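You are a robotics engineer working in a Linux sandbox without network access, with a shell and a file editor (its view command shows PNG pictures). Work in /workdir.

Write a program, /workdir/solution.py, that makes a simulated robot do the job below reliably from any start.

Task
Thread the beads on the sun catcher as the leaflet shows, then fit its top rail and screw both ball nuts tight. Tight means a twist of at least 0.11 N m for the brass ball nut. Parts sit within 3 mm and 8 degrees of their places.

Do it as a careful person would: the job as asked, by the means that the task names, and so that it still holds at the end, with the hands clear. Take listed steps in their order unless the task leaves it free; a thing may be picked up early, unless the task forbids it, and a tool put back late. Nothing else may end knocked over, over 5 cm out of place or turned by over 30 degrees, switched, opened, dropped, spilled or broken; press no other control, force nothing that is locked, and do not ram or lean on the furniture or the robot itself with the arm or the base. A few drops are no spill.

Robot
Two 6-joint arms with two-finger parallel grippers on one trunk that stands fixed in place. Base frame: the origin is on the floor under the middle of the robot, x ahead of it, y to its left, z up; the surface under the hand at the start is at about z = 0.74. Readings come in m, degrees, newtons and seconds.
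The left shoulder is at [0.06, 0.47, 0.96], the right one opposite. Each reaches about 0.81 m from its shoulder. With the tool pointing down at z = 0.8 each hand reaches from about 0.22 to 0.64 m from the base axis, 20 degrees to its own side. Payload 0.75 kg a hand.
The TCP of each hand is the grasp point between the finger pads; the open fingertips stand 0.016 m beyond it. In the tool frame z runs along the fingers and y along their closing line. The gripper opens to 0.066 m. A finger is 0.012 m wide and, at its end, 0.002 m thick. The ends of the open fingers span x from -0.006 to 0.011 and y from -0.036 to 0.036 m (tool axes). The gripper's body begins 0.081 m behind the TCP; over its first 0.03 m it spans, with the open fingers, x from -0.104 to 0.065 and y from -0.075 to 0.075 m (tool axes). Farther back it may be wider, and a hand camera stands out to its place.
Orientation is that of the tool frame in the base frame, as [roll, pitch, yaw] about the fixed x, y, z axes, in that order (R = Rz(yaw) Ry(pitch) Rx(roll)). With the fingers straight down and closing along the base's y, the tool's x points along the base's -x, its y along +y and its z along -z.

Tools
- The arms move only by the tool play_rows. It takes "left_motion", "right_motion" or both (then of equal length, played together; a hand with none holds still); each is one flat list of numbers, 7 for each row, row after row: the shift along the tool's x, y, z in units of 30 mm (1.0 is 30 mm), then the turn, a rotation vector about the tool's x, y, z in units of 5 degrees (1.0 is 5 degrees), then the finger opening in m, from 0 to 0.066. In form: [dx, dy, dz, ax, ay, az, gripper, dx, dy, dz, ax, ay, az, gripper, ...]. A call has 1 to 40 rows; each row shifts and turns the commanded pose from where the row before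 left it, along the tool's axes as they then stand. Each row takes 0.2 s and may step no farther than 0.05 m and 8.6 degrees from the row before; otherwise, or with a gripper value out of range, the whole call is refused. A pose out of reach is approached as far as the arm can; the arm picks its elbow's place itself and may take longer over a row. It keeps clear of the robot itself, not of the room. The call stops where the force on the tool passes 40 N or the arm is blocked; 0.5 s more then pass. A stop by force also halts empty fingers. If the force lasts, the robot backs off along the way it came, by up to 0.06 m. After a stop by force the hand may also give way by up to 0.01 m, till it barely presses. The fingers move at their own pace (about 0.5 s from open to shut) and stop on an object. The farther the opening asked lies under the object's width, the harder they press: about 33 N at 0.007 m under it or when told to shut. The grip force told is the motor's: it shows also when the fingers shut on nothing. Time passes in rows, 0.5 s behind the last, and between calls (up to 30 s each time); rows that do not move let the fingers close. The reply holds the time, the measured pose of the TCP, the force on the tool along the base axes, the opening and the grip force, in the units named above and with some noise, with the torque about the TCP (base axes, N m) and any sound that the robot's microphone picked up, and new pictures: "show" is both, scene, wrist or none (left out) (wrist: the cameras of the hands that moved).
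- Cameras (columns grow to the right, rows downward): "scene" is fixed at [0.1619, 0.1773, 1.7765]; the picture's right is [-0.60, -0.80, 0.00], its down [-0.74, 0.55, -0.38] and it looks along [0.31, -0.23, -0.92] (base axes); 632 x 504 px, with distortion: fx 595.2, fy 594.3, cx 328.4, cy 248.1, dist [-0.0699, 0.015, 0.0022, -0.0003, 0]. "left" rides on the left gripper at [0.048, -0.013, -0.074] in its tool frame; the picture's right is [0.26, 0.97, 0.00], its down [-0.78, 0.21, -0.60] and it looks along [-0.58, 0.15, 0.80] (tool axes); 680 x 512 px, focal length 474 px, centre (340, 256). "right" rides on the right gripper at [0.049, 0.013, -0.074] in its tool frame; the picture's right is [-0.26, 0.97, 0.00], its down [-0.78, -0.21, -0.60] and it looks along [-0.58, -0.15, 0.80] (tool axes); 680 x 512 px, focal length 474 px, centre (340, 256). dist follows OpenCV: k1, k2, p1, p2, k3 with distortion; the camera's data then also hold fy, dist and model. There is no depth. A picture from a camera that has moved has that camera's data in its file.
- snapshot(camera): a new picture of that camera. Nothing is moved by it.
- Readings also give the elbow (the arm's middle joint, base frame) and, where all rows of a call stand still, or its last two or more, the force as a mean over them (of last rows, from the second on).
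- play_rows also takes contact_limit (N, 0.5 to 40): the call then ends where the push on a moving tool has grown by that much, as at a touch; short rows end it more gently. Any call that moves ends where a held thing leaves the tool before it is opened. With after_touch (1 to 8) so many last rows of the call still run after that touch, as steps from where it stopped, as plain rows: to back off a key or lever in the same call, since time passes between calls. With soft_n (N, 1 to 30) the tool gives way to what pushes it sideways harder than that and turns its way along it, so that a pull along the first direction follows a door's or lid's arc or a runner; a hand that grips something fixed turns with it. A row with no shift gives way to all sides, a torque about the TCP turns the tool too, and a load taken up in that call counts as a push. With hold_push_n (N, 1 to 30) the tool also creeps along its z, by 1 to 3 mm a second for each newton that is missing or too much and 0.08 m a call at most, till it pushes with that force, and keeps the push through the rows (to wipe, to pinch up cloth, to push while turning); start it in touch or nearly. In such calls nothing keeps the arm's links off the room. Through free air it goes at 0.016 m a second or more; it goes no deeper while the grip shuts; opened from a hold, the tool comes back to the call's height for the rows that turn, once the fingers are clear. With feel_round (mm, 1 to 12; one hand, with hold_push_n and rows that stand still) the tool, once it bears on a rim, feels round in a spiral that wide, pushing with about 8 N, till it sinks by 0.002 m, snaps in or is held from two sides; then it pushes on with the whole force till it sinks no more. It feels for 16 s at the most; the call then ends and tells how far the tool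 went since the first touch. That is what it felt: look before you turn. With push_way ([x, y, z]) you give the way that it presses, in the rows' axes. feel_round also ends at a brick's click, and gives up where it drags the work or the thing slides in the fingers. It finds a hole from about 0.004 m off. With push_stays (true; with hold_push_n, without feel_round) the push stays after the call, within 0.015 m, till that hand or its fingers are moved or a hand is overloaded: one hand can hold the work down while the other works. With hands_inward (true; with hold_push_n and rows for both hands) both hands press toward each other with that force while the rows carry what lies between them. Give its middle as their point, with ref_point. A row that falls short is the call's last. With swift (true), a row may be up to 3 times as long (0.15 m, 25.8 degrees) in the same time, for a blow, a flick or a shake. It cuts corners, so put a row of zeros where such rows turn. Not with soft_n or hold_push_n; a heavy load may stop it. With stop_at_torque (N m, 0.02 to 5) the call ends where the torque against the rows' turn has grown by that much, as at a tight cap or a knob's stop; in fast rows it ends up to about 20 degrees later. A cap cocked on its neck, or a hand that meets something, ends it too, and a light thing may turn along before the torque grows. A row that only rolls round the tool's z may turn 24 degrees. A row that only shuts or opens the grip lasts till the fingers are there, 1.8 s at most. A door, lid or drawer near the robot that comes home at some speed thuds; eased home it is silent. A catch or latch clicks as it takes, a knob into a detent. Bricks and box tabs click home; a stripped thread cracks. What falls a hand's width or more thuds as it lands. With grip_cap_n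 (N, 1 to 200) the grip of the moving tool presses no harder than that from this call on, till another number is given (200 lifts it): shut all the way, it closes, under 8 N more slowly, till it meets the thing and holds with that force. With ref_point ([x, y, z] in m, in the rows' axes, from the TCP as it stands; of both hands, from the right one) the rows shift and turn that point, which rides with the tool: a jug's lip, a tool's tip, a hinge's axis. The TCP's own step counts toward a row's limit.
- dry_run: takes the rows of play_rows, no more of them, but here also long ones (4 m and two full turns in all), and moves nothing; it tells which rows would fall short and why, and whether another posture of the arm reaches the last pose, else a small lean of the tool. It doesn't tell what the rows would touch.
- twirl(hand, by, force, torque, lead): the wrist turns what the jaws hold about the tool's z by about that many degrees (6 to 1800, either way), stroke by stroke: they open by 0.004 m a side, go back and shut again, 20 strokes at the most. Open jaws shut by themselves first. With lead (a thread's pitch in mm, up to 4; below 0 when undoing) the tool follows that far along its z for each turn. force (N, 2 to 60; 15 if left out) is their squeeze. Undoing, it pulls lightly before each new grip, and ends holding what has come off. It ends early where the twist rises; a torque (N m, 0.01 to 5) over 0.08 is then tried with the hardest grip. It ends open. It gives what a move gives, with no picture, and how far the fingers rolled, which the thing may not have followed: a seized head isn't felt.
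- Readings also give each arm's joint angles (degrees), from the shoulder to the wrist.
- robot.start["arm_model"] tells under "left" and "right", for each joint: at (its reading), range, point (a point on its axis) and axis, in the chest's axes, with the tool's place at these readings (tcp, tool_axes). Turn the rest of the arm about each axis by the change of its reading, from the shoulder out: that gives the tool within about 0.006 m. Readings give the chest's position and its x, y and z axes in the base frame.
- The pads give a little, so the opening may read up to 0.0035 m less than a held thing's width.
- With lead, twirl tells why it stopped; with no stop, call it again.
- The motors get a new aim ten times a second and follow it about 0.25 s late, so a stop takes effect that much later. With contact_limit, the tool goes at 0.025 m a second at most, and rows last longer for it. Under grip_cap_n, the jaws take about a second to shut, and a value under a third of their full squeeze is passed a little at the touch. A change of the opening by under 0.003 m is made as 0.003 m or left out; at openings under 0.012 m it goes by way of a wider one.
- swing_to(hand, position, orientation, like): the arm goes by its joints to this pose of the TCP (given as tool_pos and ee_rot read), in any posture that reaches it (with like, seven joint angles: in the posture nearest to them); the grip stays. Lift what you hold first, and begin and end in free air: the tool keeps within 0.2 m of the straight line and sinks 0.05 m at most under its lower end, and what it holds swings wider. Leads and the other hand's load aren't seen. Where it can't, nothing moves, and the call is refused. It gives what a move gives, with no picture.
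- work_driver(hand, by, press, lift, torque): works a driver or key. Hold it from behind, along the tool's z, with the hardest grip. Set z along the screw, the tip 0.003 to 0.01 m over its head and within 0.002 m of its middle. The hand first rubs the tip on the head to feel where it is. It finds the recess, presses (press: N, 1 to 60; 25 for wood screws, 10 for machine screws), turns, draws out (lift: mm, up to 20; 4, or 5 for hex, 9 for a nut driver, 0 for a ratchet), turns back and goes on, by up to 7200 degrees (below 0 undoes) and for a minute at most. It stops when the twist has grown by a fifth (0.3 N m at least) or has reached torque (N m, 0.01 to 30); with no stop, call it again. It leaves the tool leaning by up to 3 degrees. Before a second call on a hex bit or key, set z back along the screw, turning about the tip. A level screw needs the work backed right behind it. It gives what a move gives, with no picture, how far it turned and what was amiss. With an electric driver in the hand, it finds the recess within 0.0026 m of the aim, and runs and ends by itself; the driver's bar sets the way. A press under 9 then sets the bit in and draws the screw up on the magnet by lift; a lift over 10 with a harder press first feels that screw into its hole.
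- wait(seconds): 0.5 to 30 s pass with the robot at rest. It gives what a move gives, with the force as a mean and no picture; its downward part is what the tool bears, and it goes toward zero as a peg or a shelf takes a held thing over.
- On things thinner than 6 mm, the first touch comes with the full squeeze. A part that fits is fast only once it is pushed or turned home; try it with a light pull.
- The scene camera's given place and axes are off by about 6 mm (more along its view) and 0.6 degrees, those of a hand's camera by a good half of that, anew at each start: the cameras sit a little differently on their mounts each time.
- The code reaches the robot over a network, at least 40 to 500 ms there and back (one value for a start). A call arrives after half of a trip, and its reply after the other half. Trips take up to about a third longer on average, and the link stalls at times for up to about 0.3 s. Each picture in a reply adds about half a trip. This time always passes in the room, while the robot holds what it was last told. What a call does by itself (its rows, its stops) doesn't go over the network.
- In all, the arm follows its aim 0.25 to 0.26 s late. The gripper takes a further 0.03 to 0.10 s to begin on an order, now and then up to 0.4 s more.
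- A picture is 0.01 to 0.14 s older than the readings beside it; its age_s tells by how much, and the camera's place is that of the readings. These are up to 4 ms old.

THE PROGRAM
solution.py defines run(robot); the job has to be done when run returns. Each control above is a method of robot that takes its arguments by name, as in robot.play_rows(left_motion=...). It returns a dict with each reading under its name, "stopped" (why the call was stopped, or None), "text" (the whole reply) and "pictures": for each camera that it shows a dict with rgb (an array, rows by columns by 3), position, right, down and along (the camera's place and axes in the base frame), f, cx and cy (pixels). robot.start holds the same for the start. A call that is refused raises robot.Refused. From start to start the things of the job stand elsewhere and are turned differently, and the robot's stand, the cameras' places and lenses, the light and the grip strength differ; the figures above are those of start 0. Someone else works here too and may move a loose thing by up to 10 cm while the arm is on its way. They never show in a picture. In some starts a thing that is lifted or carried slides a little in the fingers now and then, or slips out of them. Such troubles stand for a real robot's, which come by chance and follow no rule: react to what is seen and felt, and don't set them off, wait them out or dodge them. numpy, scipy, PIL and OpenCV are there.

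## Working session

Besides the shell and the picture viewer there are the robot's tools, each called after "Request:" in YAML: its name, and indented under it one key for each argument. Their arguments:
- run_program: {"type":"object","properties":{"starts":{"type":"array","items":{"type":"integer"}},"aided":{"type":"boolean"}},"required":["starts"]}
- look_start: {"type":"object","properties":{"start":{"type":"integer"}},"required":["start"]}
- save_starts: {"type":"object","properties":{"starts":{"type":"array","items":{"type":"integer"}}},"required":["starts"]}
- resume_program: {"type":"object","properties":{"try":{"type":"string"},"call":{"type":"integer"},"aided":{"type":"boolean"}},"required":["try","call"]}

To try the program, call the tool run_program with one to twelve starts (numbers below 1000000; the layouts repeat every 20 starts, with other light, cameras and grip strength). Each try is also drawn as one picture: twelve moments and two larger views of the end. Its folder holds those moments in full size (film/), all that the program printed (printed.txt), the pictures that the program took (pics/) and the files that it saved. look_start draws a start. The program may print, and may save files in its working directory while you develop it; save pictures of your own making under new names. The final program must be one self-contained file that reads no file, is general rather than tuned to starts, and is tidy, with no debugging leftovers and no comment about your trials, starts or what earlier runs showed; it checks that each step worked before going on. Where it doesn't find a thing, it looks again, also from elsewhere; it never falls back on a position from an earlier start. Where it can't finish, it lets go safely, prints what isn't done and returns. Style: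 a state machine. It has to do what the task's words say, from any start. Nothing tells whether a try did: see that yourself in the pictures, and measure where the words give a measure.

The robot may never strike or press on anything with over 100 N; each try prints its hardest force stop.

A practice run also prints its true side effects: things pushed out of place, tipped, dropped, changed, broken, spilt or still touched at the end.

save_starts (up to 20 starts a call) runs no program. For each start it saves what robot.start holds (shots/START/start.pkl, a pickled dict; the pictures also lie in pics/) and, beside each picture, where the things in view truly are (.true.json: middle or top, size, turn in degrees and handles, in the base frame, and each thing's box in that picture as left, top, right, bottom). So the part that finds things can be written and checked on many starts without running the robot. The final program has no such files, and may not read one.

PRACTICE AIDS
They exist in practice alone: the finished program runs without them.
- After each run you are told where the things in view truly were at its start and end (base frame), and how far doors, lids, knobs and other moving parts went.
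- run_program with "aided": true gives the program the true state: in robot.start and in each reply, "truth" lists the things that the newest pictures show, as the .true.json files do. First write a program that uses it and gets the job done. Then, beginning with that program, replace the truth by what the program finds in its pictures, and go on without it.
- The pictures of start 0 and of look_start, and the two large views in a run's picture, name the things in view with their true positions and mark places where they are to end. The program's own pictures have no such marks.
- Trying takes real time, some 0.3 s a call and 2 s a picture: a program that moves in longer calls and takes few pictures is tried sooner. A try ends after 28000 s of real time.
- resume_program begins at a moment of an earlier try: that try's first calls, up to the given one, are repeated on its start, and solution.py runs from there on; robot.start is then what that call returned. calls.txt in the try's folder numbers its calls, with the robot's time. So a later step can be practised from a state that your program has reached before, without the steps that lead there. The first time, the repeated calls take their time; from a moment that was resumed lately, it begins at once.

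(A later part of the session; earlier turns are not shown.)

```bash
cd /workdir && sed -n 520,1060p solution.py
```

```text
# -------------------------------------------------------------------- arms

class Link:
    """The robot and its newest reply."""

    def __init__(self, robot):
        self.robot, self.reply = robot, robot.start

    def call(self, control, **arguments):
        try:
            self.reply = getattr(self.robot, control)(**arguments)
        except self.robot.Refused as refusal:
            raise Trouble(f"{control} was refused: {refusal}") from refusal
        return self.reply


class Arm:
    """One arm, moved and read in true coordinates.

    errors holds what is amiss in the readings: six joint offsets,
    the shoulder's shift, and the camera's turn and shift on its mount.
    sag is how far the joints rest from the command; a stop takes that into the command.
    snags holds the tool poses at which something has just failed.
    """

    ERROR_SPREAD = np.array([1.0, 0.4, 0.4, 2.5, 2.5, 2.0, 6, 6, 3, 0.5, 0.5, 0.5, 4, 4, 4])
    LOW = np.array([-110, -35, 33, -120, 14, -171])
    HIGH = np.array([110, 68, 150, 120, 121, 171])
    SAG = np.array([0, 0.6, 0.3, 0, 0.1, 0])
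    WIDE = 0.066
    REACH = 0.585
    TOUCH = 4.5  # Going down through free air, the force that is read stays under this.

    def __init__(self, link, side):
        self.link, self.side = link, side
        start = link.reply
        self.linkage = Linkage(start["arm_model"][side], np.array(start["chest position"]))
        self.errors = np.zeros(15)
        self.command, self.grip = self.reading, self.WIDE
        self.sag, self.offsets, self.snags = 0.0, [], []
        place = self.linkage.shoulder * [1, 0.88, 1] + [0.27, 0, 0.05]
        self.home = Pose(place, pointing(self.bearing(place)))
        picture = start["pictures"][side]
        axes = Rotation.from_matrix(np.c_[picture["right"], picture["down"], picture["along"]]).as_matrix()
        self.given_mount = self.reading.inverse() @ Pose(np.array(picture["position"]), axes)

    def read(self, name):
        return self.link.reply[f"{self.side}_{name}"]

    @property
    def reading(self):
        return Pose(np.array(self.read("tool_pos")), Rotation.from_euler("xyz", self.read("ee_rot"), True).as_matrix())

    @property
    def joints(self):
        return self.linkage.inverse(self.reading)

    @property
    def opening(self):
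        return self.read("opening")

    @property
    def load(self):
        """The upward force on the tool."""
        return self.read("contact_force")[2]

    @property
    def torque(self):
        """The torque against a clockwise roll of the tool while it points down."""
        return self.read("moment")[2]

    @property
    def tool(self):
        return self.tool_at(self.joints)

    @property
    def aim(self):
        """Where the tool should come to rest, unloaded, under the present command."""
        return self.tool_at(self.linkage.inverse(self.command) + self.sag)

    def tool_at(self, joints):
        return self.linkage.forward(joints + self.errors[:6]).shifted(self.errors[6:9] * MM)

    def joints_for(self, pose):
        return self.linkage.inverse(pose.shifted(-self.errors[6:9] * MM)) - self.errors[:6]

    def mount(self):
        return self.given_mount.nudged(self.errors[9:])

    def ease(self, pose):
        """How many degrees the nearest joint keeps from its limit; below 0 out of reach."""
        q = self.joints_for(pose)
        return min(np.min(q - self.LOW), np.min(self.HIGH - q))

    def bearing(self, point):
        return heading(point - self.linkage.shoulder)

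    def reachable(self, pose):
        """A pose, drawn in a little where the arm wouldn't reach it."""
        wrist = pose.backed(Linkage.HAND).p - self.linkage.shoulder - self.errors[6:9] * MM
        excess = length(wrist[:2]) - np.sqrt(self.REACH ** 2 - wrist[2] ** 2)
        return pose.shifted(-unit(wrist * [1, 1, 0]) * np.clip(excess, 0, 0.05))

    def above(self, pose):
        return self.reachable(pose.shifted(UP * max(SAFE - pose.p[2], 0)))

    def behind(self, pose):
        """The pose from which to look at what the fingers would hold at a pose."""
        return self.reachable(pose.backed(0.055))

    def aimed_at(self, point, azimuth, tilt, distance):
        """The tool pose from which the camera has a point in the clear part of its picture."""
        axes, mount = pointing(azimuth, tilt), self.mount()
        return Pose(point - axes @ (mount.p + unit(np.array([-0.46, 0, 0.89])) * distance), axes)

    def way(self, a, b, step):
        """Joint angles along the straight way from pose a to pose b."""
        qa, qb = self.joints_for(a), self.joints_for(b)
        twist = turn_of(b.R @ a.R.T)
        by_joints = length(twist) > 25
        angle = max(length(twist), by_joints * np.max(abs(qb - qa)[3:]))
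        count = int(np.ceil(max(length(b.p - a.p) / step, angle / min(7.0, 700 * step), 1e-6)))
        way = []
        for share in np.arange(1, count + 1) / count:
            between = qa + (qb - qa) * share
            axes = self.tool_at(between).R if by_joints else turn(twist * share) @ a.R
            q = self.joints_for(Pose(a.p + (b.p - a.p) * share, axes))
            way.append(q if q[2] > min(qa[2], qb[2], 26) - 1 else between)
        return way

    def rows_to(self, command):
        """Rows from the commanded pose to a new one."""
        twist = turn_of(self.command.R.T @ command.R)
        shift = command.p - self.command.p
        count = int(max(length(shift) / 0.049, length(twist) / 8.5)) + 1
        rows = [[*(shift / count @ self.command.R @ turn(twist * k / count) / 0.03), *(twist / count / 5), self.grip]
                for k in range(count)]
        self.command = command
        return rows

    def still(self, count):
        return [[0.0] * 6 + [self.grip]] * count

    def play(self, rows, **options):
        """Plays rows; returns why they stopped short, or None."""
        for first in range(0, len(rows), 40):
            motion = [float(value) for row in rows[first:first + 40] for value in row]
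            try:
                reply = self.link.call("play_rows", **{f"{self.side}_motion": motion}, **options)
            except Trouble:
                self.command, self.sag = self.reading, 0.0
                raise
            short = any("out of reach" in name for name in reply)
            if reply["stopped"] or short:
                self.command, self.sag = self.reading, 0.0
                return reply["stopped"] or "out of reach"
        return None

    def move(self, *poses, step=0.035, rest=1, grip=None, **options):
        """Goes straight from pose to pose, to within some millimetres; returns why it stopped short, or None."""
        self.grip, self.offsets = self.grip if grip is None else grip, []
        here, rows = self.aim, []
        for pose in poses:
            for q in self.way(here, pose, step):
                rows += self.rows_to(self.linkage.forward(q - self.sag))
            here = pose
            rows += self.still(rest if pose is poses[-1] else 1)
        return self.play(rows, **options)

    def go(self, *poses, **options):
        """A move that has to run to its end."""
        stopped = self.move(*poses, **options)
        if stopped:
            raise Trouble(f"the {self.side} arm stopped: {stopped}")

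    def shift(self, *ways, step=0.02, rest=0, **options):
        """Shifts the commanded pose without turning it; returns why it stopped short, or None."""
        rows = []
        for way in ways:
            count = int(length(way) / step) + 1
            for _ in range(count):
                rows += self.rows_to(self.command.shifted(way / count))
            rows += self.still(rest if way is ways[-1] else 1)
        return self.play(rows, **options)

    def hover(self, point, tolerance):
        """Brings the TCP to a point, at most 3 mm lower or 1.3 mm higher; returns whether it met something.

        The joints stick and slip, so small corrections are no use. The arm comes down again
        and again by the same way, each time aimed off by the mean of its offsets so far.
        """
        axes = turn_z(self.bearing(point))
        for attempt in range(18):
            leeway = tolerance * (1 + attempt / 18)
            miss = (self.tool.p - point) @ axes
            if self.offsets and length(miss[:2]) < leeway and miss[2] > -3 * MM:
                if miss[2] < 1.3 * MM:
                    break
                turning, ways = False, [-UP * miss[2]]
            else:
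                turning = not self.offsets or bool(abs(miss[1]) > 0.7 * leeway)
                if self.offsets:
                    offset = np.mean([offset for offset, _ in self.offsets[-4:]], axis=0)
                    offset[1] = np.mean([offset[1] for offset, turned in self.offsets if turned][-4:])
                else:
                    offset = (self.tool.p - self.command.p) @ axes - [0, 0, 4 * MM]
                run_up = axes @ [0, 12 * MM * turning, 20 * MM]
                way = ((point + UP * 0.7 * MM - self.command.p) @ axes - offset) * [1, turning, 1]
                ways = [axes @ way + run_up, -run_up]
            stopped = self.shift(*ways, step=0.012)
            if stopped:
                raise Trouble(f"the {self.side} arm stopped: {stopped}")
            if self.load > self.TOUCH:
                return True
            self.offsets.append(((self.tool.p - self.command.p) @ axes, turning))
        return False

    def sink(self, z, step=8 * MM, press=3.2):
        """Goes straight down to a height, unless the force grows by press on the way; returns whether it did."""
        limit, budget = max(self.load, 1.0) + press, self.tool.p[2] - z + 25 * MM
        while self.tool.p[2] > z + 0.8 * MM:
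            way = np.clip(self.tool.p[2] - z + 0.5 * MM, 2 * MM, step)
            budget -= way
            if budget < 0 or self.shift(-UP * way, step=0.004) or self.load > limit:
                return True
        return False

    def strain_to(self, z):
        """Goes straight up or down to a height under a load, which the soft joints take up only bit by bit."""
        sense = np.sign(z - self.tool.p[2])
        for _ in range(16):
            way = (z - self.tool.p[2]) * sense
            if way < MM or self.shift(UP * sense * np.clip(way, 4 * MM, 12 * MM), step=0.004):
                break

    def twist(self, turns):
        """Turns the commanded pose about the TCP by a vector in the base's axes."""
        return self.play(self.rows_to(Pose(self.command.p, turn(turns) @ self.command.R)))

    @property
    def rolled(self):
        """The last joint's angle, counted as a nut is tightened."""
        return self.linkage.sense * self.joints[5]

    def roll(self, angle, step=22, rest=1, **options):
        """Rolls the tool about its own axis; returns why it stopped short, or None."""
        count = int(abs(angle) / step) + 1
        self.command = Pose(self.command.p, self.command.R @ turn_z(angle))
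        return self.play([[0.0] * 5 + [angle / count / 5, self.grip]] * count + self.still(rest), **options)

    def swing_to(self, pose):
        """Goes by the joints; afterwards the commanded pose is known exactly."""
        command = self.linkage.forward(self.joints_for(pose))
        angles = Rotation.from_matrix(command.R).as_euler("xyz", True)
        reply = self.link.call("swing_to", hand=self.side, position=command.p.tolist(), orientation=angles.tolist())
        self.command, self.sag = (self.reading, 0.0) if reply["stopped"] else (command, self.SAG)

    def set_grip(self, opening, rest=3, **options):
        self.grip = opening
        return self.play(self.still(rest), **options)

    def look(self):
        """The picture that came with the last move, or else a new one."""
        if self.side not in (self.link.reply.get("pictures") or {}):
            self.play(self.still(1), show="wrist")
        return View(self, self.link.reply["pictures"][self.side])


class Calibration:
    """A Kalman filter over both arms' errors and the frame's place (x, y in mm) and yaw."""

    PER_PICTURE = spread(0.06, 0.2)
    FIRST_LOOK = (450.0, -70.0, 0.0)  # The search for the frame begins in the middle of the work area.

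    def __init__(self, arms):
        self.arms = arms
        self.place, self.shape = np.array(self.FIRST_LOOK), FRAME
        self.reset()

    def reset(self):
        self.covariance = np.diag(np.r_[Arm.ERROR_SPREAD, Arm.ERROR_SPREAD, 200, 200, 30] ** 2)

    def refine(self, finger_views, frame_views):
        """Goes through all pictures once more, now from a nearly right state."""
        errors = np.concatenate([arm.errors / arm.ERROR_SPREAD ** 2 for arm in self.arms])
        self.reset()
        for view in finger_views:
            self.see_fingers(view)
        for view in frame_views:
            self.see_frame(view, (6, 4, 2.5, 2.5))
        self.shift(-self.covariance[:, :30] @ errors)

    @property
    def frame(self):
        return upright([*self.place[:2] * MM, TABLE], self.place[2])

    def put_frame(self, pose, shift, yaw):
        """Takes the frame to be at a new pose, known to so many mm and degrees."""
        self.place = np.r_[pose.p[:2] / MM, self.place[2] + wrap(heading(pose.R[:, 0]) - self.place[2], 180)]
        self.covariance[30:], self.covariance[:, 30:] = 0, 0
        self.loosen_frame(shift, yaw)

    def loosen_frame(self, shift, yaw):
        self.covariance[30:, 30:] += np.diag(np.square([shift, shift, yaw]))

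    def shift(self, change):
        for index, arm in enumerate(self.arms):
            arm.errors = arm.errors + change[15 * index:15 * index + 15]
        self.place = self.place + change[30:]

    def absorb(self, view, shape, pose_of, accept, reaches, start=None):
        """Fits a shape whose pose follows from the state, and updates the state if accept(fit)."""
        def seen():
            return (view.arm.tool_at(view.joints) @ view.arm.mount()).inverse() @ pose_of()

        view.locate()
        prior = view.camera @ seen()
        rates = np.zeros((6, 33))
        first = 15 * self.arms.index(view.arm)
        for index in [*range(first, first + 15), 30, 31, 32]:
            change = np.eye(33)[index] * 0.01
            self.shift(change)
            rates[:, index] = prior.step_to(view.camera @ seen()) / 0.01
            self.shift(-change)
        covariance = rates @ self.covariance @ rates.T + self.PER_PICTURE
        fit = fit_shape(view, shape, prior, covariance, reaches, start)
        if not accept(fit):
            return None
        stiffness = np.linalg.inv(covariance)
        gain = self.covariance @ rates.T
        self.shift(gain @ stiffness @ prior.step_to(fit.pose))
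        self.covariance -= gain @ (stiffness - stiffness @ np.linalg.solve(stiffness + fit.info, stiffness)) @ gain.T
        view.locate()
        return fit

    def see_fingers(self, view):
        """Ties the camera's mount to the fingertips; returns whether they were found."""
        shape = finger_shape(view.opening)
        view.locate()
        view.blocked[:] = 0
        edges = cv2.GaussianBlur(view.image, (0, 0), 2.5) @ np.float32(TONES["dark"])
        outline = outline_of(view, shape, view.tool, 6)
        shifts = np.array([(x, y, z) for x in range(-12, 13, 2) for y in range(-12, 13, 2) for z in range(-12, 13, 3)])
        shifts = shifts * MM @ view.camera.R.T
        pixels = view.project(view.tool.out(outline.points) + shifts[:, None])
        contrast = view.sample(edges, pixels - 4 * outline.normals) - view.sample(edges, pixels + 4 * outline.normals)
        start = view.tool.shifted(shifts[np.argmax(np.minimum(contrast, 50).sum(axis=1))])
        fit = self.absorb(view, shape, lambda: view.arm.tool_at(view.joints),
                          lambda fit: min(support(fit, 0), support(fit, 1)) > 0.6, (10, 6, 4, 2.5, 2.5), start)
        return fit is not None

    def see_frame(self, view, reaches=(10, 6, 4, 2.5, 2.5), least=50, start=None):
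        """Updates the state from the frame's picture; returns whether it was found."""
        def accept(fit):
            return support(fit, slice(1, None), least) > 0.55 and support(fit, least=least) > 0.55

        return self.absorb(view, self.shape, lambda: self.frame, accept, reaches, start) is not None

    def find_frame(self, view, moved):
        """Searches a whole picture for the frame, which has either moved or is where the other arm saw it."""
        place, covariance = self.place, self.covariance.copy()
        plan = Plan([view], TABLE + BASE[2] * MM, 5 * MM)
        boxes = plan.boxes(plan.walnut, np.array(BASE[:2]) * MM, np.arange(-90, 90, 4), 28 * MM, 5, 0.3)
        starts = [upright([*box.p[:2], TABLE], place[2] + wrap(heading(box.R[:, 0]) - place[2], 180)) for box in boxes]
        nearby = sorted(level_grid((-16, 17), (-16, 17), 0.0, 8).reshape(-1, 3), key=length)
        starts += [self.frame.nudged(np.r_[0, 0, yaw, shift]) for yaw in (0, -7, 7) for shift in nearby] * moved
        for start in starts:
            if moved:
                self.put_frame(start, 30, 8)
            if self.see_frame(view, (24, 16, 12, 8, 6, 4, 2.5, 2.5), 80, start):
                return True
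            self.place, self.covariance = place, covariance.copy()
        return False


# ------------------------------------------------------------------- parts

def balls_along(a, b, radius):
    """Balls (x, y, z, radius) that cover a stick from a to b."""
    count = int(length(np.subtract(b, a)) / max(radius, 3 * MM)) + 2
    return np.c_[np.linspace(a, b, count), np.full(count, radius)]


def placed(balls, pose):
    return np.c_[pose.out(balls[:, :3]), balls[:, 3]]


def frame_balls(rods=RODS):
    sticks = ([((-99, y, 11), (99, y, 11), 13) for y in (-24, 0, 24)]
              + [((x, 0, 22), (x, 0, ROD_TOP - 2), 2) for x in rods]
              + [((x, 0, 22), (x, 0, STUD_TOP - 4), 5) for x in POSTS])
    return np.vstack([balls_along(np.array(a) * MM, np.array(b) * MM, r * MM) for a, b, r in sticks])


def best_of(fits):
    """The best of some (fit, merit) pairs."""
    return max(fits, key=lambda pair: pair[1])


class Part:
    """A bead, a nut or the rail."""

    def __init__(self, kind, pose):
        self.kind, self.pose, self.shape = kind, pose, SHAPES[kind]
        self.points = np.vstack([solid.points for solid in self.shape if not solid.mark])
        self.holes = np.array([solid.mark for solid in self.shape])
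        self.width = 2 * self.points[:, 1].max()

    def __str__(self):
        return self.kind if self.kind in ("nut", "rail") else f"{self.kind} bead"

    def width_across(self, azimuth):
        """Its width for fingers that close at right angles to an azimuth."""
        return np.ptp(self.points @ self.pose.R.T @ turn_z(azimuth)[:, 1])

    @property
    def balls(self):
        if self.kind == "rail":
            return np.vstack([balls_along([-0.097, y, 0], [0.097, y, 0], 5.5 * MM) for y in (-6 * MM, 6 * MM)])
        if self.kind == "nut":
            return np.array([[0, 0, 3.5, 9.1], [0, 0, -6, 9.1]]) * MM
        return np.array([[0, 0, 0, self.width / 2]])

    @property
    def cover(self):
        """The part where it is, as a coarse solid that only hides other outlines."""
        points = self.points if self.kind == "rail" else self.points[::5]
        return Solid(self.pose.out(points * 1.04), (0, 0, 0), trust=np.inf)

    @property
    def stands(self):
        return self.kind == "rail" or angle_between(self.pose.axis, UP) < 20

    def resting(self, point, axes, floor):
        """Its pose over a point when it rests on a floor with these axes."""
        return Pose(np.r_[point[:2], floor - np.min(self.points @ axes[2])], axes)

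    def righted(self, pose):
        """The same pose, told with z upward where the part is alike both ways round."""
        flip = pose.axis[2] < 0 and self.kind != "nut"
        return Pose(pose.p, pose.R * [1, -1, -1]) if flip else pose

    def fit(self, view, prior, covariance, reaches=(12, 7, 4, 2.5, 2.5)):
        """A fit of the part and its merit; a hole counts more, as it tells most about the axis.

        A small part that looks a little larger than expected is not taken to be nearer.
        """
        doubt = np.r_[0, 0, 0, prior.p - view.camera.p] / MM * (0.003 if self.kind == "rail" else 0.025)
        wider = covariance + np.outer(doubt, doubt)
        fit = fit_shape(view, self.shape, prior, wider, reaches, gap=3.0)
        pose = prior.nudged(covariance @ np.linalg.solve(wider, prior.step_to(fit.pose)))
        return fit._replace(pose=pose), (1.5 * fit.found - 0.5 * fit.expected) @ (1 + self.holes)

    def best_fit(self, view, guesses, covariance):
        return best_of(self.fit(view, guess, covariance) for guess in guesses)

    def centre_on_paint(self, view, floor):
        """The middle of the nearest patch of its colour, or its last place where glare leaves none."""
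        x, y = self.pose.p[:2]
        plan = Plan([view], floor + 11 * MM, MM, (x - 0.035, x + 0.035), (y - 0.035, y + 0.035))
        density = plan.density("gold" if self.kind in ("nut", "yellow") else self.kind)
        nearness = np.exp(-0.5 * (length(plan.grid - self.pose.p) / 0.02) ** 2)
        best = np.unravel_index(np.argmax(density * nearness), density.shape)
        return plan.grid[best] if density[best] > 0.2 else self.pose.p

    def locate(self, view, floor):
        """Finds the part near its last place, however it lies on the floor; returns whether it is there."""
        if self.kind == "rail":
            axes = turn_z(heading(self.pose.R[:, 0]))
            guesses = [self.resting(self.pose.p + axes @ [x * MM, y * MM, 0], axes, floor + z * MM)
                       for x in (-5, 0, 5) for y in (-4, 0, 4) for z in (0, 5, 10)]
            on_edge = axes @ turn([90, 0, 0])
            guesses += [self.resting(self.pose.p + axes[:, 1] * y * MM, on_edge, floor) for y in range(-8, 9, 4)]
            self.pose = self.best_fit(view, guesses, spread((2, 3, 3), (4, 4, 3), axes))[0].pose
            return self.track(view, floor)
        middle = self.centre_on_paint(view, floor)
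        leans, yaws = ((93, 166), range(0, 360, 20)) if self.kind == "nut" else ((56, 90, 124), range(0, 180, 30))
        lies = [np.eye(3), turn_y(180), self.pose.R] + [turn_z(yaw) @ turn_y(lean) for lean in leans for yaw in yaws]
        guesses = [self.resting(middle, axes, floor) for axes in lies]
        ring = [turn_z(yaw) @ [MM, 0, 0] for yaw in range(0, 360, 60)]
        likely = [self.resting(self.pose.p, self.pose.R, floor)] + [guesses[0].shifted(3 * way) for way in ring]
        fits = [self.fit(view, guess, spread(10, (4, 4, 1))) for guess in guesses + likely]
        if support(best_of(fits)[0]) < 0.6:
            fits += [self.fit(view, guess.shifted(6 * way), spread(10, (4, 4, 1))) for guess in guesses for way in ring]
        least = best_of(fits)[1] - 20
        self.pose = best_of(self.settle(view, fit.pose, floor) for fit, merit in fits if merit > least)[0].pose
        return self.track(view, floor)

    def settle(self, view, pose, floor):
        """A fit and its merit from the nearest pose in which the part can rest on the floor.

        A rail that is well off the floor lies across something, and is left there.
        """
        axes, turns = pose.R, 6
        if angle_between(self.righted(pose).axis, UP) < 14:
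            axes, turns = turn_z(heading(axes[:, 0])), (0.3, 0.3, 2)
        rest = self.resting(pose.p, axes, floor)
        if self.kind == "rail" and not pose.is_near(rest, 4.5 * MM, 3):
            rest, turns = pose, 1
        return self.fit(view, rest, spread(turns, (2, 2, 0.7)), (8, 5, 3, 2.5))

    def track(self, view, floor):
        """Refines the pose of a part on the floor; returns whether it is still there."""
        fit, _ = self.settle(view, self.pose, floor)
        self.pose = self.righted(fit.pose)
        return support(fit, least=60) > 0.35


# -------------------------------------------------------------------- room

def hand_pieces(opening):
    """The fingers, their knuckles, the camera and the gripper's body as convex pieces in the tool's axes."""
    knuckles = [slab((36, 44, 36), -64, 0) + [2 * MM, side * (opening / 2 + 26 * MM), 0] for side in (1, -1)]
    camera = slab((26, 60, 26), -80, 0) + [52 * MM, 0, 0]
    body = slab((169, 150, 150), -156, 0) - [19.5 * MM, 0, 0]
    return [finger.points for finger in finger_shape(opening, -50)] + knuckles + [camera, body]


@lru_cache(maxsize=None)
def hand_faces(opening):
    """The hand's corners and its pieces' face planes, with the room that the bulky pieces should keep."""
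    hulls = [ConvexHull(piece) for piece in hand_pieces(opening)]
    extra = [0, 0, 4 * MM, 4 * MM, 4 * MM, 6 * MM]
    corners = [np.c_[hull.points[hull.vertices], [room] * len(hull.vertices)] for hull, room in zip(hulls, extra)]
    faces = [np.unique(hull.equations.round(6), axis=0) - [0, 0, 0, room] for hull, room in zip(hulls, extra)]
    return np.vstack(corners), faces


def clearance(tool, opening, balls):
    """How far a hand stays from some balls; its fingertips may come close to the table."""
    corners, pieces = hand_faces(round(opening, 3))
    local = tool.into(balls[:, :3])
    near = np.all((local > corners[:, :3].min(axis=0) - 0.04) & (local < corners[:, :3].max(axis=0) + 0.04), axis=1)
    local, radii = local[near], balls[near, 3]
    gaps = [np.min(np.max(local @ faces[:, :3].T + faces[:, 3], axis=1) - radii, initial=1.0) for faces in pieces]
    bulky = corners[corners[:, 3] > 0]
    return min(*gaps, np.min(tool.out(bulky[:, :3])[:, 2] - bulky[:, 3]) - FELT)


def painted_parts(plan, least):
```

```bash
cd /workdir && sed -n 1060,1500p solution.py
```

```text
def painted_parts(plan, least):
    """The beads and nuts in a plan, as patches of their paints with at least this density."""
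    paints, parts = list(Plan.PAINTS), []
    density = np.array([plan.density(paint) for paint in paints])
    while density.max() > least:
        k, i, j = np.unravel_index(np.argmax(density), density.shape)
        away = length(plan.grid - plan.grid[i, j])
        kind = paints[k]
        if kind == "gold":
            kind = "nut" if np.median(plan.hue[plan.painted(kind) & (away < 10 * MM)]) < 41 else "yellow"
        parts.append(Part(kind, upright(plan.grid[i, j])))
        density[:, away < 17 * MM] = 0
        density[k, away < 20 * MM] = 0
    return parts


class Room:
    """What is known of the things on the table."""

    TRAYS = ((0.168, 0.22), (0.24, 0.24))
    LEAFLET = (0.42, 0.32, 67)
    STAND = ((0.14, 0.82), (0.172, 0.82), (0.172, 0.785))  # x and z just inside the robot's own stand

    def __init__(self, calibration):
        self.calibration = calibration
        self.loose, self.mounted = [], []
        self.trays, self.leaflet, self.near_edge, self.fixtures = [], None, None, None

    @property
    def frame(self):
        return self.calibration.frame

    @property
    def portable(self):
        """Whether the top of the middle rod is still free to carry the frame by."""
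        return not any(part.pose.p[0] == 0 and part.pose.p[2] > (ROD_HOLD - BEAD) * MM for part in self.mounted)

    def mount(self, part, step):
        """Notes a part as sitting on the frame, in whose axes its pose is then told."""
        part.pose = upright([step.x * MM, 0, step.z * MM])
        self.mounted = [other for other in self.mounted if other is not part] + [part]
        self.calibration.shape = self.frame_shape(self.mounted)

    @staticmethod
    def frame_shape(parts):
        studs = FRAME[-2:]
        if any(part.kind == "rail" for part in parts):
            bare = [x for x in POSTS if not any(part.kind == "nut" and part.pose.p[0] * x > 0 for part in parts)]
            studs = [stud_shape(x, RAIL_TOP, "light")._replace(mark=True) for x in bare]
        return FRAME[:-2] + studs + [part.cover for part in parts]

    def floor(self, point):
        """The height of what lies under a point: the frame's base, a tray's felt or the table."""
        tops = [(self.frame, np.array(BASE[:2]) * MM, TABLE + BASE[2] * MM)] + [(*tray, FELT) for tray in self.trays]
        return max([z for pose, size, z in tops if np.all(2 * abs(pose.into(point)[:2]) < size)], default=TABLE)

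    def carried(self, part, frame):
        """Where a loose part would be with the frame at another place: on its base, it rides along."""
        return frame @ self.frame.inverse() @ part.pose if part.pose.p[2] > TABLE + BASE[2] * MM else part.pose

    def balls(self, without=None, frame=None, rods=RODS):
        """Everything on the table but one part, as balls."""
        frame = frame or self.frame
        mounted = [placed(part.balls, frame @ part.pose) for part in self.mounted if part is not without]
        loose = [placed(part.balls, self.carried(part, frame)) for part in self.loose if part is not without]
        return np.vstack([self.fixtures, placed(frame_balls(rods), frame), *mounted, *loose])

    def free_spots(self, arm, part):
        """Places for a part with room around them; first those that are handy for this arm and in a tray."""
        spots = level_grid((self.near_edge + 0.06, 0.6), (-0.5, 0.4), TABLE + 15 * MM, 0.015).reshape(-1, 3)
        balls = self.balls(part)
        room = np.min(cdist(spots, balls[:, :3]) - balls[:, 3], axis=1)
        reach = length((spots - arm.linkage.shoulder)[:, :2])
        in_tray = np.any([np.all(2 * abs(tray.into(spots)[:, :2]) < size, axis=1) for tray, size in self.trays], axis=0)
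        cost = length(spots - part.pose.p) + 2 * abs(reach - 0.4) - 4 * np.minimum(room, 0.05) - 0.12 * in_tray
        return [spots[k] for k in np.argsort(cost) if room[k] > 0.028 and 0.27 < reach[k] < 0.54]

    def hide_frame(self, view, base=True):
        for solid in self.calibration.shape[0 if base else 1:]:
            view.block(self.frame.out(solid.points), 4)

    def hide_leaflet(self, view):
        width, height, slope = self.LEAFLET
        top = height * np.array([np.cos(np.radians(slope)), 0, np.sin(np.radians(slope))])
        view.block(self.leaflet.out([np.add(corner, [0, side * width / 2, 0])
                                     for corner in ([0, 0, 0], top, [0.2, 0, 0]) for side in (1, -1)]))

    def find_fixtures(self, views):
        """Finds both trays, the leaflet and the table's near edge; changes nothing unless they all show."""
        plan = Plan(views, TABLE + 6 * MM)
        pale = (plan.g > 1.035 * plan.r) & (plan.g > 0.6)
        y = plan.grid[..., 1] - self.frame.p[1]
        trays = [(tray, size) for size, side in zip(self.TRAYS, (1, -1))
                 for tray in plan.boxes(pale & (y * side > 0), np.subtract(size, 0.02), np.r_[-15:16, 75:106], 20 * MM)]
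        printed = (plan.b > 1.1 * plan.r) | plan.walnut
        behind = plan.grid[..., 0] > max([tray.p[0] + size[0] / 2 for tray, size in trays], default=0) - 0.04
        width, height, slope = self.LEAFLET
        strips = plan.boxes(printed & behind, (0.05, width), np.r_[-16:17], 30 * MM)
        if len(trays) < 2 or not strips:
            return
        bright = plan.share(plan.g > 0.7)[:, abs(y[0]) < 0.35].sum(axis=1)
        rows = plan.grid[:, 0, 0]
        off_table = (bright < 0.5 * plan.seen[:, abs(y[0]) < 0.35].sum(axis=1) + 10) & (rows < self.frame.p[0])
        self.near_edge = np.max(rows[off_table], initial=rows[0])
        self.trays, self.leaflet = trays, Pose(strips[0].out([-0.025, 0, -6 * MM]), strips[0].R)
        sticks = [([x, -0.6, z], [x, 0.6, z], 0.025) for x, z in self.STAND]
        for tray, size in trays:
            corner = np.r_[size, 0] / 2 - [4 * MM, 4 * MM, MM]
            corners = tray.out(corner * [[1, 1, 1], [1, -1, 1], [-1, -1, 1], [-1, 1, 1]])
            sticks += [(a, b, 5 * MM) for a, b in zip(corners, np.roll(corners, 1, axis=0))]
        for up in np.arange(0, height, 12 * MM):
            middle = turn_y(-slope) @ [up, 0, -10 * MM]
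            sticks.append((*self.leaflet.out([middle + [0, side * width / 2, 0] for side in (1, -1)]), 14 * MM))
        self.fixtures = np.vstack([balls_along(*stick) for stick in sticks])

    def survey(self, views, least=0.3):
        """Replaces what is known of the loose parts wherever these views show the table."""
        for view in views:
            self.hide_frame(view)
        self.find_fixtures(views)
        if not self.trays:
            raise Trouble("the trays or the leaflet aren't to be seen")
        for view in views:
            self.hide_leaflet(view)
        plan = Plan(views, TABLE + 13 * MM, x_range=(self.near_edge, 0.78))
        found = painted_parts(plan, least)
        if not any(part.kind == "rail" for part in self.mounted):
            flat, on_edge = (plan.boxes(plan.walnut, (RAIL[0] * MM, width * MM), np.arange(-90, 90, 2), 10 * MM)
                             for width in RAIL[1:])
            found += [Part("rail", pose) for pose in flat or on_edge]
        shown = plan.grid[plan.seen]
        self.loose = found + [part for part in self.loose if length(shown - part.pose.p).min() > 12 * MM]

    def search_base(self, views, kinds):
        """Adds the parts of some kinds that lie on the frame's base or close beside it."""
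        x, y = self.frame.p[:2]
        for on_base in (True, False):
            for view in views:
                self.hide_frame(view, not on_base)
            height = TABLE + (11 + BASE[2] * on_base) * MM
            plan = Plan(views, height, x_range=(x - 0.15, x + 0.15), y_range=(y - 0.15, y + 0.15))
            self.loose += [part for part in painted_parts(plan, 0.25)
                           if part.kind in kinds and (self.floor(part.pose.p) > FELT) == on_base
                           and all(length((part.pose.p - other.pose.p)[:2]) > 18 * MM for other in self.loose)]


# ------------------------------------------------------------------- plans

PAD = np.array([3.6, 0, 10]) * MM  # The middle of the finger pads, in the tool's axes.
TIPS = np.array([3.6, 0, 12.5]) * MM  # A shallow hold, which keeps the fingers over a tray's rim.
NUT_HOLD = np.array([0.6, 0, 8.5]) * MM  # A nut is held close to the tool's axis.
TURN_HOLD = np.array([0.0, 0, 8.5]) * MM  # Turned right on that axis, it doesn't drag the frame along.
COLLAR_HOLD = np.array([2.8, 0, 5.0]) * MM  # With the fingertips on its collar's flats, a nut takes most twist.
PLUMB = -26  # At this tilt the camera looks straight down on what the pads hold.
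AWAY = upright([0, 0, 0])  # A place where the frame is in nobody's way.


class Grip(namedtuple("Grip", "azimuth tilt opening hold", defaults=(PAD,))):
    """A way to hold a thing: the tool's direction, the opening before it shuts, and the held point in its axes."""

    @property
    def axes(self):
        return pointing(self.azimuth, self.tilt)

    def at(self, point):
        return Pose(point - self.axes @ self.hold, self.axes)


def cheapest(options, extra=lambda option: 0.0):
    """The best of some (cost, option) pairs, where an extra cost is slow to reckon; (inf, None) if none will do."""
    best = np.inf, None
    for cost, option in sorted(options, key=lambda pair: pair[0]):
        if cost >= best[0]:
            break
        cost += extra(option)
        if cost < best[0]:
            best = cost, option
    return best


def strain(arm, poses, opening, balls):
    """A cost for a stretched arm and for little room around the hand; infinite where it won't do."""
    ease = gap = np.inf
    for pose in poses:
        ease = min(ease, arm.ease(pose))
        if ease < 2:
            return np.inf
    for pose in poses:
        gap = min(gap, clearance(pose, opening, balls))
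        if gap < 0.5 * MM:
            return np.inf
    return 3 * max(0, 5 - gap / MM) ** 2 + max(0, 8 - ease) ** 2 + max(0, 62 - arm.joints_for(poses[0])[2]) / 2


def grip_strain(arm, grip, point, balls):
    """The strain of coming to a point with a grip, and of leaving upward."""
    pose = grip.at(point)
    back = arm.behind(pose)
    way = [pose, back, arm.above(back), arm.above(pose), arm.reachable(pose.shifted(UP * 0.04)),
           arm.reachable(back.shifted(UP * 0.04))]
    snags = [snag for snag in arm.snags if length(snag.p - pose.p) < 0.03]
    alike = sum(60 * pose.is_near(snag, 0.03, 17) + 25 * (abs(pose.R[:, 1] @ snag.R[:, 1]) > 0.93) for snag in snags)
    return strain(arm, way, grip.opening, balls) + alike


def best_grip(arm, point, width, tilt, balls, hold=PAD, azimuths=None):
    """The best grip at one tilt for a thing of this width, from any side or from the given ones."""
    bearing = arm.bearing(point)
    azimuths = bearing + np.arange(-160, 161, 10) if azimuths is None else azimuths
    grips = [(abs(wrap(azimuth - bearing)) / 15 + cost, Grip(azimuth, tilt, width + spare * MM, hold))
             for azimuth in azimuths for spare, cost in ((14, 0), (9, 12), (6, 40))]

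    def effort(grip):
        cost = grip_strain(arm, grip, point, balls)
        closing = (clearance(grip.at(point), opening, balls) for opening in np.linspace(grip.opening, width, 4)[1:])
        return cost if cost < np.inf and min(closing) > 0 else np.inf

    return cheapest(grips, effort)


def frame_path(start, goal):
    """Poses from one place of the frame to another; it begins to turn once it is under way."""
    yaw = heading(start.R[:, 0])
    change = wrap(heading(goal.R[:, 0]) - yaw)
    count = int(max(length(goal.p - start.p) / 0.03, abs(change) / 10)) + 2
    return [upright(start.p + (goal.p - start.p) * share, yaw + change * max(0, (share - 0.25) / 0.75))
            for share in np.arange(1, count + 1) / count]


def base_gap(middles, yaw, balls):
    """How far the frame's base stays from some balls, seen from above, for one or more places."""
    offsets = (balls[:, :3] - np.reshape(middles, (-1, 1, 3))) @ turn_z(yaw)
    return np.min(length(np.maximum(abs(offsets[..., :2]) - np.array(BASE[:2]) * MM / 2, 0)) - balls[:, 3], axis=1)


Move = namedtuple("Move", "grip spot axes")
Carry = namedtuple("Carry", "arm grip goal lift")


class Planner:
    """Chooses grips and places. Each method returns (cost, choice), or (inf, None)."""

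    def __init__(self, room, arms):
        self.room, self.arms = room, arms
        self.left, self.right = arms

    def handling(self, arm, part, step):
        """The cost of using an arm and a part for a step, also where the part would first have to be moved."""
        cost = self.mounting(arm, part, step)[0]
        if cost < np.inf:
            return np.clip(cost - 30, 0, 300)
        beyond = length((part.pose.p - arm.linkage.shoulder)[:2]) > 0.68
        return 300 + min(self.any_grip(arm, part)[0], 300) + 1000 * beyond

    def any_grip(self, arm, part, balls=None, tilts=(20, 30, 10, 0, 40, -15, 48, -28, 62)):
        """Some grip by which an arm can look at a part and take it."""
        balls = self.room.balls(part) if balls is None else balls
        for rank, tilt in enumerate(tilts):
            cost, grip = best_grip(arm, part.pose.p, part.width, tilt, balls)
            if grip:
                return cost + 5 * rank, grip
        return np.inf, None

    def threading(self, arm, bead, x):
        """The grips, at one tilt, to take a standing bead and to bring it to the rod at x.

        The camera is unsure of a bead's distance, which does no harm where it looks straight down the hole.
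        """
        tip = self.room.frame.out([x * MM, 0, ROD_TOP * MM])
        at_bead, at_rod = self.room.balls(bead), self.room.balls(rods=[rod for rod in RODS if rod != x])
        options = []
        for tilt in sorted(range(-40, 41, 5), key=lambda tilt: abs(tilt - PLUMB)):
            if 1.5 * abs(tilt - PLUMB) > cheapest(options)[0]:
                break
            cost, over_rod = best_grip(arm, tip + UP * 5 * MM, bead.width, tilt, at_rod)
            if over_rod:
                more, grip = best_grip(arm, bead.pose.p, bead.width, tilt, at_bead)
                options.append((cost + more + 1.5 * abs(tilt - PLUMB), (grip, over_rod)))
        return cheapest(options)

    def railing(self, arm, rail):
        """The grips, at one tilt, to take the rail by its middle and to bring it over the frame."""
        frame, balls, options = self.room.frame, self.room.balls(rail), []
        for tilt in (0, 10, -10, 20, -20):
            (cost, grip), (more, over_frame) = (
                best_grip(arm, point, rail.width, tilt, near, TIPS, heading(pose.R[:, 0]) + np.array([0, 180]))
                for point, pose, near in ((rail.pose.p, rail.pose, balls),
                                          (frame.out([0, 0, STUD_TOP * MM]), frame, self.room.balls(rail, rods=()))))
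            options.append((cost + more + abs(tilt), (grip, over_frame)))
        return cheapest(options)

    def screwing(self, arm, nut, x):
        """Upright grips with the nut on the tool's axis, so that rolling the tool turns it."""
        hold, top = NUT_HOLD, self.room.frame.out([x * MM, 0, (STUD_TOP + NUT / 2) * MM])
        cost, grip = best_grip(arm, nut.pose.p, nut.width, 0, self.room.balls(nut), hold)
        wound_back = arm.bearing(top) + np.array([140, 110, 80])
        more, over_stud = best_grip(arm, top, nut.width, 0, self.room.balls(nut), hold, wound_back)
        return cheapest([(cost + more, (grip, over_stud))])

    def mounting(self, arm, part, step):
        """The grips to take a standing part and to bring it to its place."""
        if part.kind == "rail":
            return self.railing(arm, part)
        return (self.screwing if part.kind == "nut" else self.threading)(arm, part, step.x)

    def setting_down(self, arm, part, tilt, rise, azimuths=None):
        """A free spot, and tool axes at a tilt, to set a part down whose middle ends rise above the floor."""
        balls = self.room.balls(part)
        options = []
        for rank, spot in enumerate(self.room.free_spots(arm, part)[:60]):
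            if rank > cheapest(options)[0]:
                break
            point = np.r_[spot[:2], self.room.floor(spot) + rise]
            cost, grip = best_grip(arm, point, part.width, tilt, balls, azimuths=azimuths)
            options += [(cost + rank, (point, grip.axes))] if grip else []
        return cheapest(options)

    def standing_up(self, arm, part):
        """Takes a lying part at one tilt and sets it down at another, so that it stands.

        A nut that is upside down is laid on its side.
        """
        balls, rise = self.room.balls(part), part.points[:, 2].max()
        places = {}

        def place(tilt):
            if tilt not in places:
                places[tilt] = self.setting_down(arm, part, tilt, rise)
            return places[tilt]

        options = []
        for axis in (part.pose.axis, -part.pose.axis)[:1 if part.kind == "nut" else 2]:
            lean, asides = angle_between(axis, UP), (0, -8, 8)
            if part.kind == "nut" and lean > 135:
                lean, asides = 60, range(0, 360, 20)
            for first in (-32, -25, -15, 0, 15, 30, 40, 48):
                for sense in (1, -1):
                    last = int(np.clip(5 * round((first + sense * lean) / 5), -32, 50))
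                    left = abs(lean - abs(last - first))
                    if left < 23:
                        cost = left + 3 * max(left - 17, 0) + max(abs(first - 9), abs(last - 9)) / 4
                        options.append((cost, (first, last, heading(axis * sense) + np.array(asides))))
        best = np.inf, None
        for cost, (first, last, azimuths) in sorted(options, key=lambda pair: pair[0]):
            for rank, azimuth in enumerate(azimuths):
                more, grip = best_grip(arm, part.pose.p, part.width, first, balls, azimuths=[azimuth])
                total = cost + more + 15 * (rank > 0)
                if total < best[0] and total + place(last)[0] < best[0]:
                    best = total + place(last)[0], Move(grip, *place(last)[1])
        return best

    def moving(self, arm, part, handy):
        """Takes a part as it lies and sets it down, turned about the upright, where handy(part) costs least."""
        balls, pose = self.room.balls(part), part.pose
        lengthwise, ways = heading(pose.R[:, 0 if part.kind == "rail" else 2]), []
        for azimuth in lengthwise + np.arange(0, 360, 15):
            width = part.width_across(azimuth)
            askew = 0 if part.stands else 40 * abs(np.sin(np.radians(azimuth - lengthwise)))
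            ways += [(askew + abs(tilt - 10) / 4 + cost, (width, tilt, balls, hold, [azimuth]))
                     for tilt in range(-28, 63, 5) for hold, cost in ((PAD, 0), (TIPS, 30)) if width < 0.04]
        _, way = cheapest(ways, lambda way: best_grip(arm, pose.p, *way)[0])
        if not way:
            return np.inf, None
        grip, options = best_grip(arm, pose.p, *way)[1], []
        for spot in self.room.free_spots(arm, part)[:400 if part.kind == "rail" else 40:4]:
            for azimuth in arm.bearing(spot) + np.arange(-150, 151, 30):
                turned = grip._replace(azimuth=azimuth, tilt=min(grip.tilt, 45))
                there = part.resting(spot, turned.axes @ grip.axes.T @ pose.R, self.room.floor(spot))
                fits = np.min(cdist(there.out(part.balls[:, :3]), balls[:, :3]) - balls[:, 3]) > 12 * MM
                if fits and grip_strain(arm, turned, there.p, balls) < 30:
                    part.pose = there
                    options.append((handy(part)[0], Move(grip, there.p, turned.axes)))
                    part.pose = pose
            if cheapest(options)[0] < 60:
                break
        return cheapest(options)

    def reach_cost(self, middles, yaw):
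        """How badly the arms have to stretch to work on the frame at some places."""
        def farthest(arm, xs):
            spots = np.reshape(middles, (-1, 1, 3)) + np.outer(xs, turn_z(yaw)[:, 0]) * MM
            return length((spots - arm.linkage.shoulder)[..., :2]).max(axis=1) / MM

        posts, rods = farthest(self.right, POSTS), farthest(self.left, RODS)
        cost = np.maximum(posts - 505, 0) ** 2 / 40 + np.maximum(rods - 640, 0) ** 2 / 50
        return np.where((posts < 562) & (rods < 700), cost, np.inf)

    def crowding(self, frame):
        """How much harder the loose parts are to take with the frame at a place than without it."""
        def effort(part, pose, frame):
            arms, balls = [self.right] if part.kind == "nut" else self.arms, self.room.balls(part, frame)
            return min(150, *(self.any_grip(arm, Part(part.kind, pose), balls)[0] / 3 for arm in arms))

        parts = [(part, self.room.carried(part, frame)) for part in self.room.loose if part.kind != "rail"]
        return sum(effort(part, pose, frame) - effort(part, part.pose, AWAY)
                   for part, pose in parts if length(pose.p - frame.p) < 0.2)

    def carrying(self, goal):
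        """The arm, grip and lift to carry the frame to a goal."""
        start, others = self.room.frame, self.room.balls(frame=AWAY)
        path = frame_path(start, goal)
        low, high = others[abs(others[:, 2] - TABLE) < 0.045], others[others[:, 2] > TABLE + 0.03]
        gaps = [min(base_gap(pose.p, heading(pose.R[:, 0]), balls)[0] for pose in path) for balls in (low, high)]
        if gaps[1] < 8 * MM:
            return np.inf, None
        lift = 0.016 if gaps[0] > 8 * MM else 0.042
        point, balls = start.p + UP * ROD_HOLD * MM, self.room.balls(rods=(RODS[0], RODS[2]))
        change = wrap(heading(goal.R[:, 0]) - heading(start.R[:, 0]))

        def effort(choice):
            arm, grip = choice
            way = [(pose @ start.inverse() @ grip.at(point)).shifted(UP * (lift + 0.035)) for pose in path]
            return grip_strain(arm, grip, point, balls) + strain(arm, way, 0.0, others)

        choices = [(abs(tilt - 20) / 3 + max(abs(twist), abs(end)) / 5,
                    (arm, Grip(arm.bearing(point) + twist, tilt, 0.022)))
                   for arm in self.arms for tilt in range(0, 46, 5) for twist in range(-100, 101, 10)
                   for end in [wrap(arm.bearing(point) + twist + change - arm.bearing(goal.p))]]
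        cost, choice = cheapest(choices, effort)
        return (cost + 20 * (lift > 0.02), Carry(*choice, goal, lift)) if choice else (np.inf, None)

    def frame_place(self):
        """A way to carry the frame to a free place where both arms can work on it."""
        start, others = self.room.frame, self.room.balls(frame=AWAY)
        others = others[(abs(others[:, 2] - TABLE) < 0.04) & (abs(others[:, 1] + 0.06) < 0.3)]
        grid = level_grid((0.26, 0.5), (-0.2, 0.06), TABLE, 5 * MM).reshape(-1, 3)
        places = []
        for change in range(-110, 111, 5):
            yaw = heading(start.R[:, 0]) + change
            margins = grid[:, 0] - abs(turn_z(yaw)[0, :2]) @ BASE[:2] * MM / 2 - self.room.near_edge
            usable = (self.reach_cost(grid, yaw) < np.inf) & (margins > 5 * MM)
            middles, margins = grid[usable], margins[usable]
            gaps = base_gap(middles, yaw, others)
            costs = (self.reach_cost(middles, yaw) + np.maximum(30 - gaps / MM, 0) ** 2 / 8 + abs(change) / 6
                     + np.maximum(35 - margins / MM, 0) ** 2 / 25 + 60 * length(middles - start.p))
            places += [(cost, middle, yaw) for cost, middle, gap in zip(costs, middles, gaps) if gap > 10 * MM]
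        tried, best = [], (np.inf, None)
        for cost, middle, yaw in sorted(places, key=lambda place: place[0]):
            if len(tried) == 60 or cost >= best[0]:
                break
            if all(length(middle - other) / 0.02 + abs(yaw - turned) / 20 > 1 for other, turned in tried):
```

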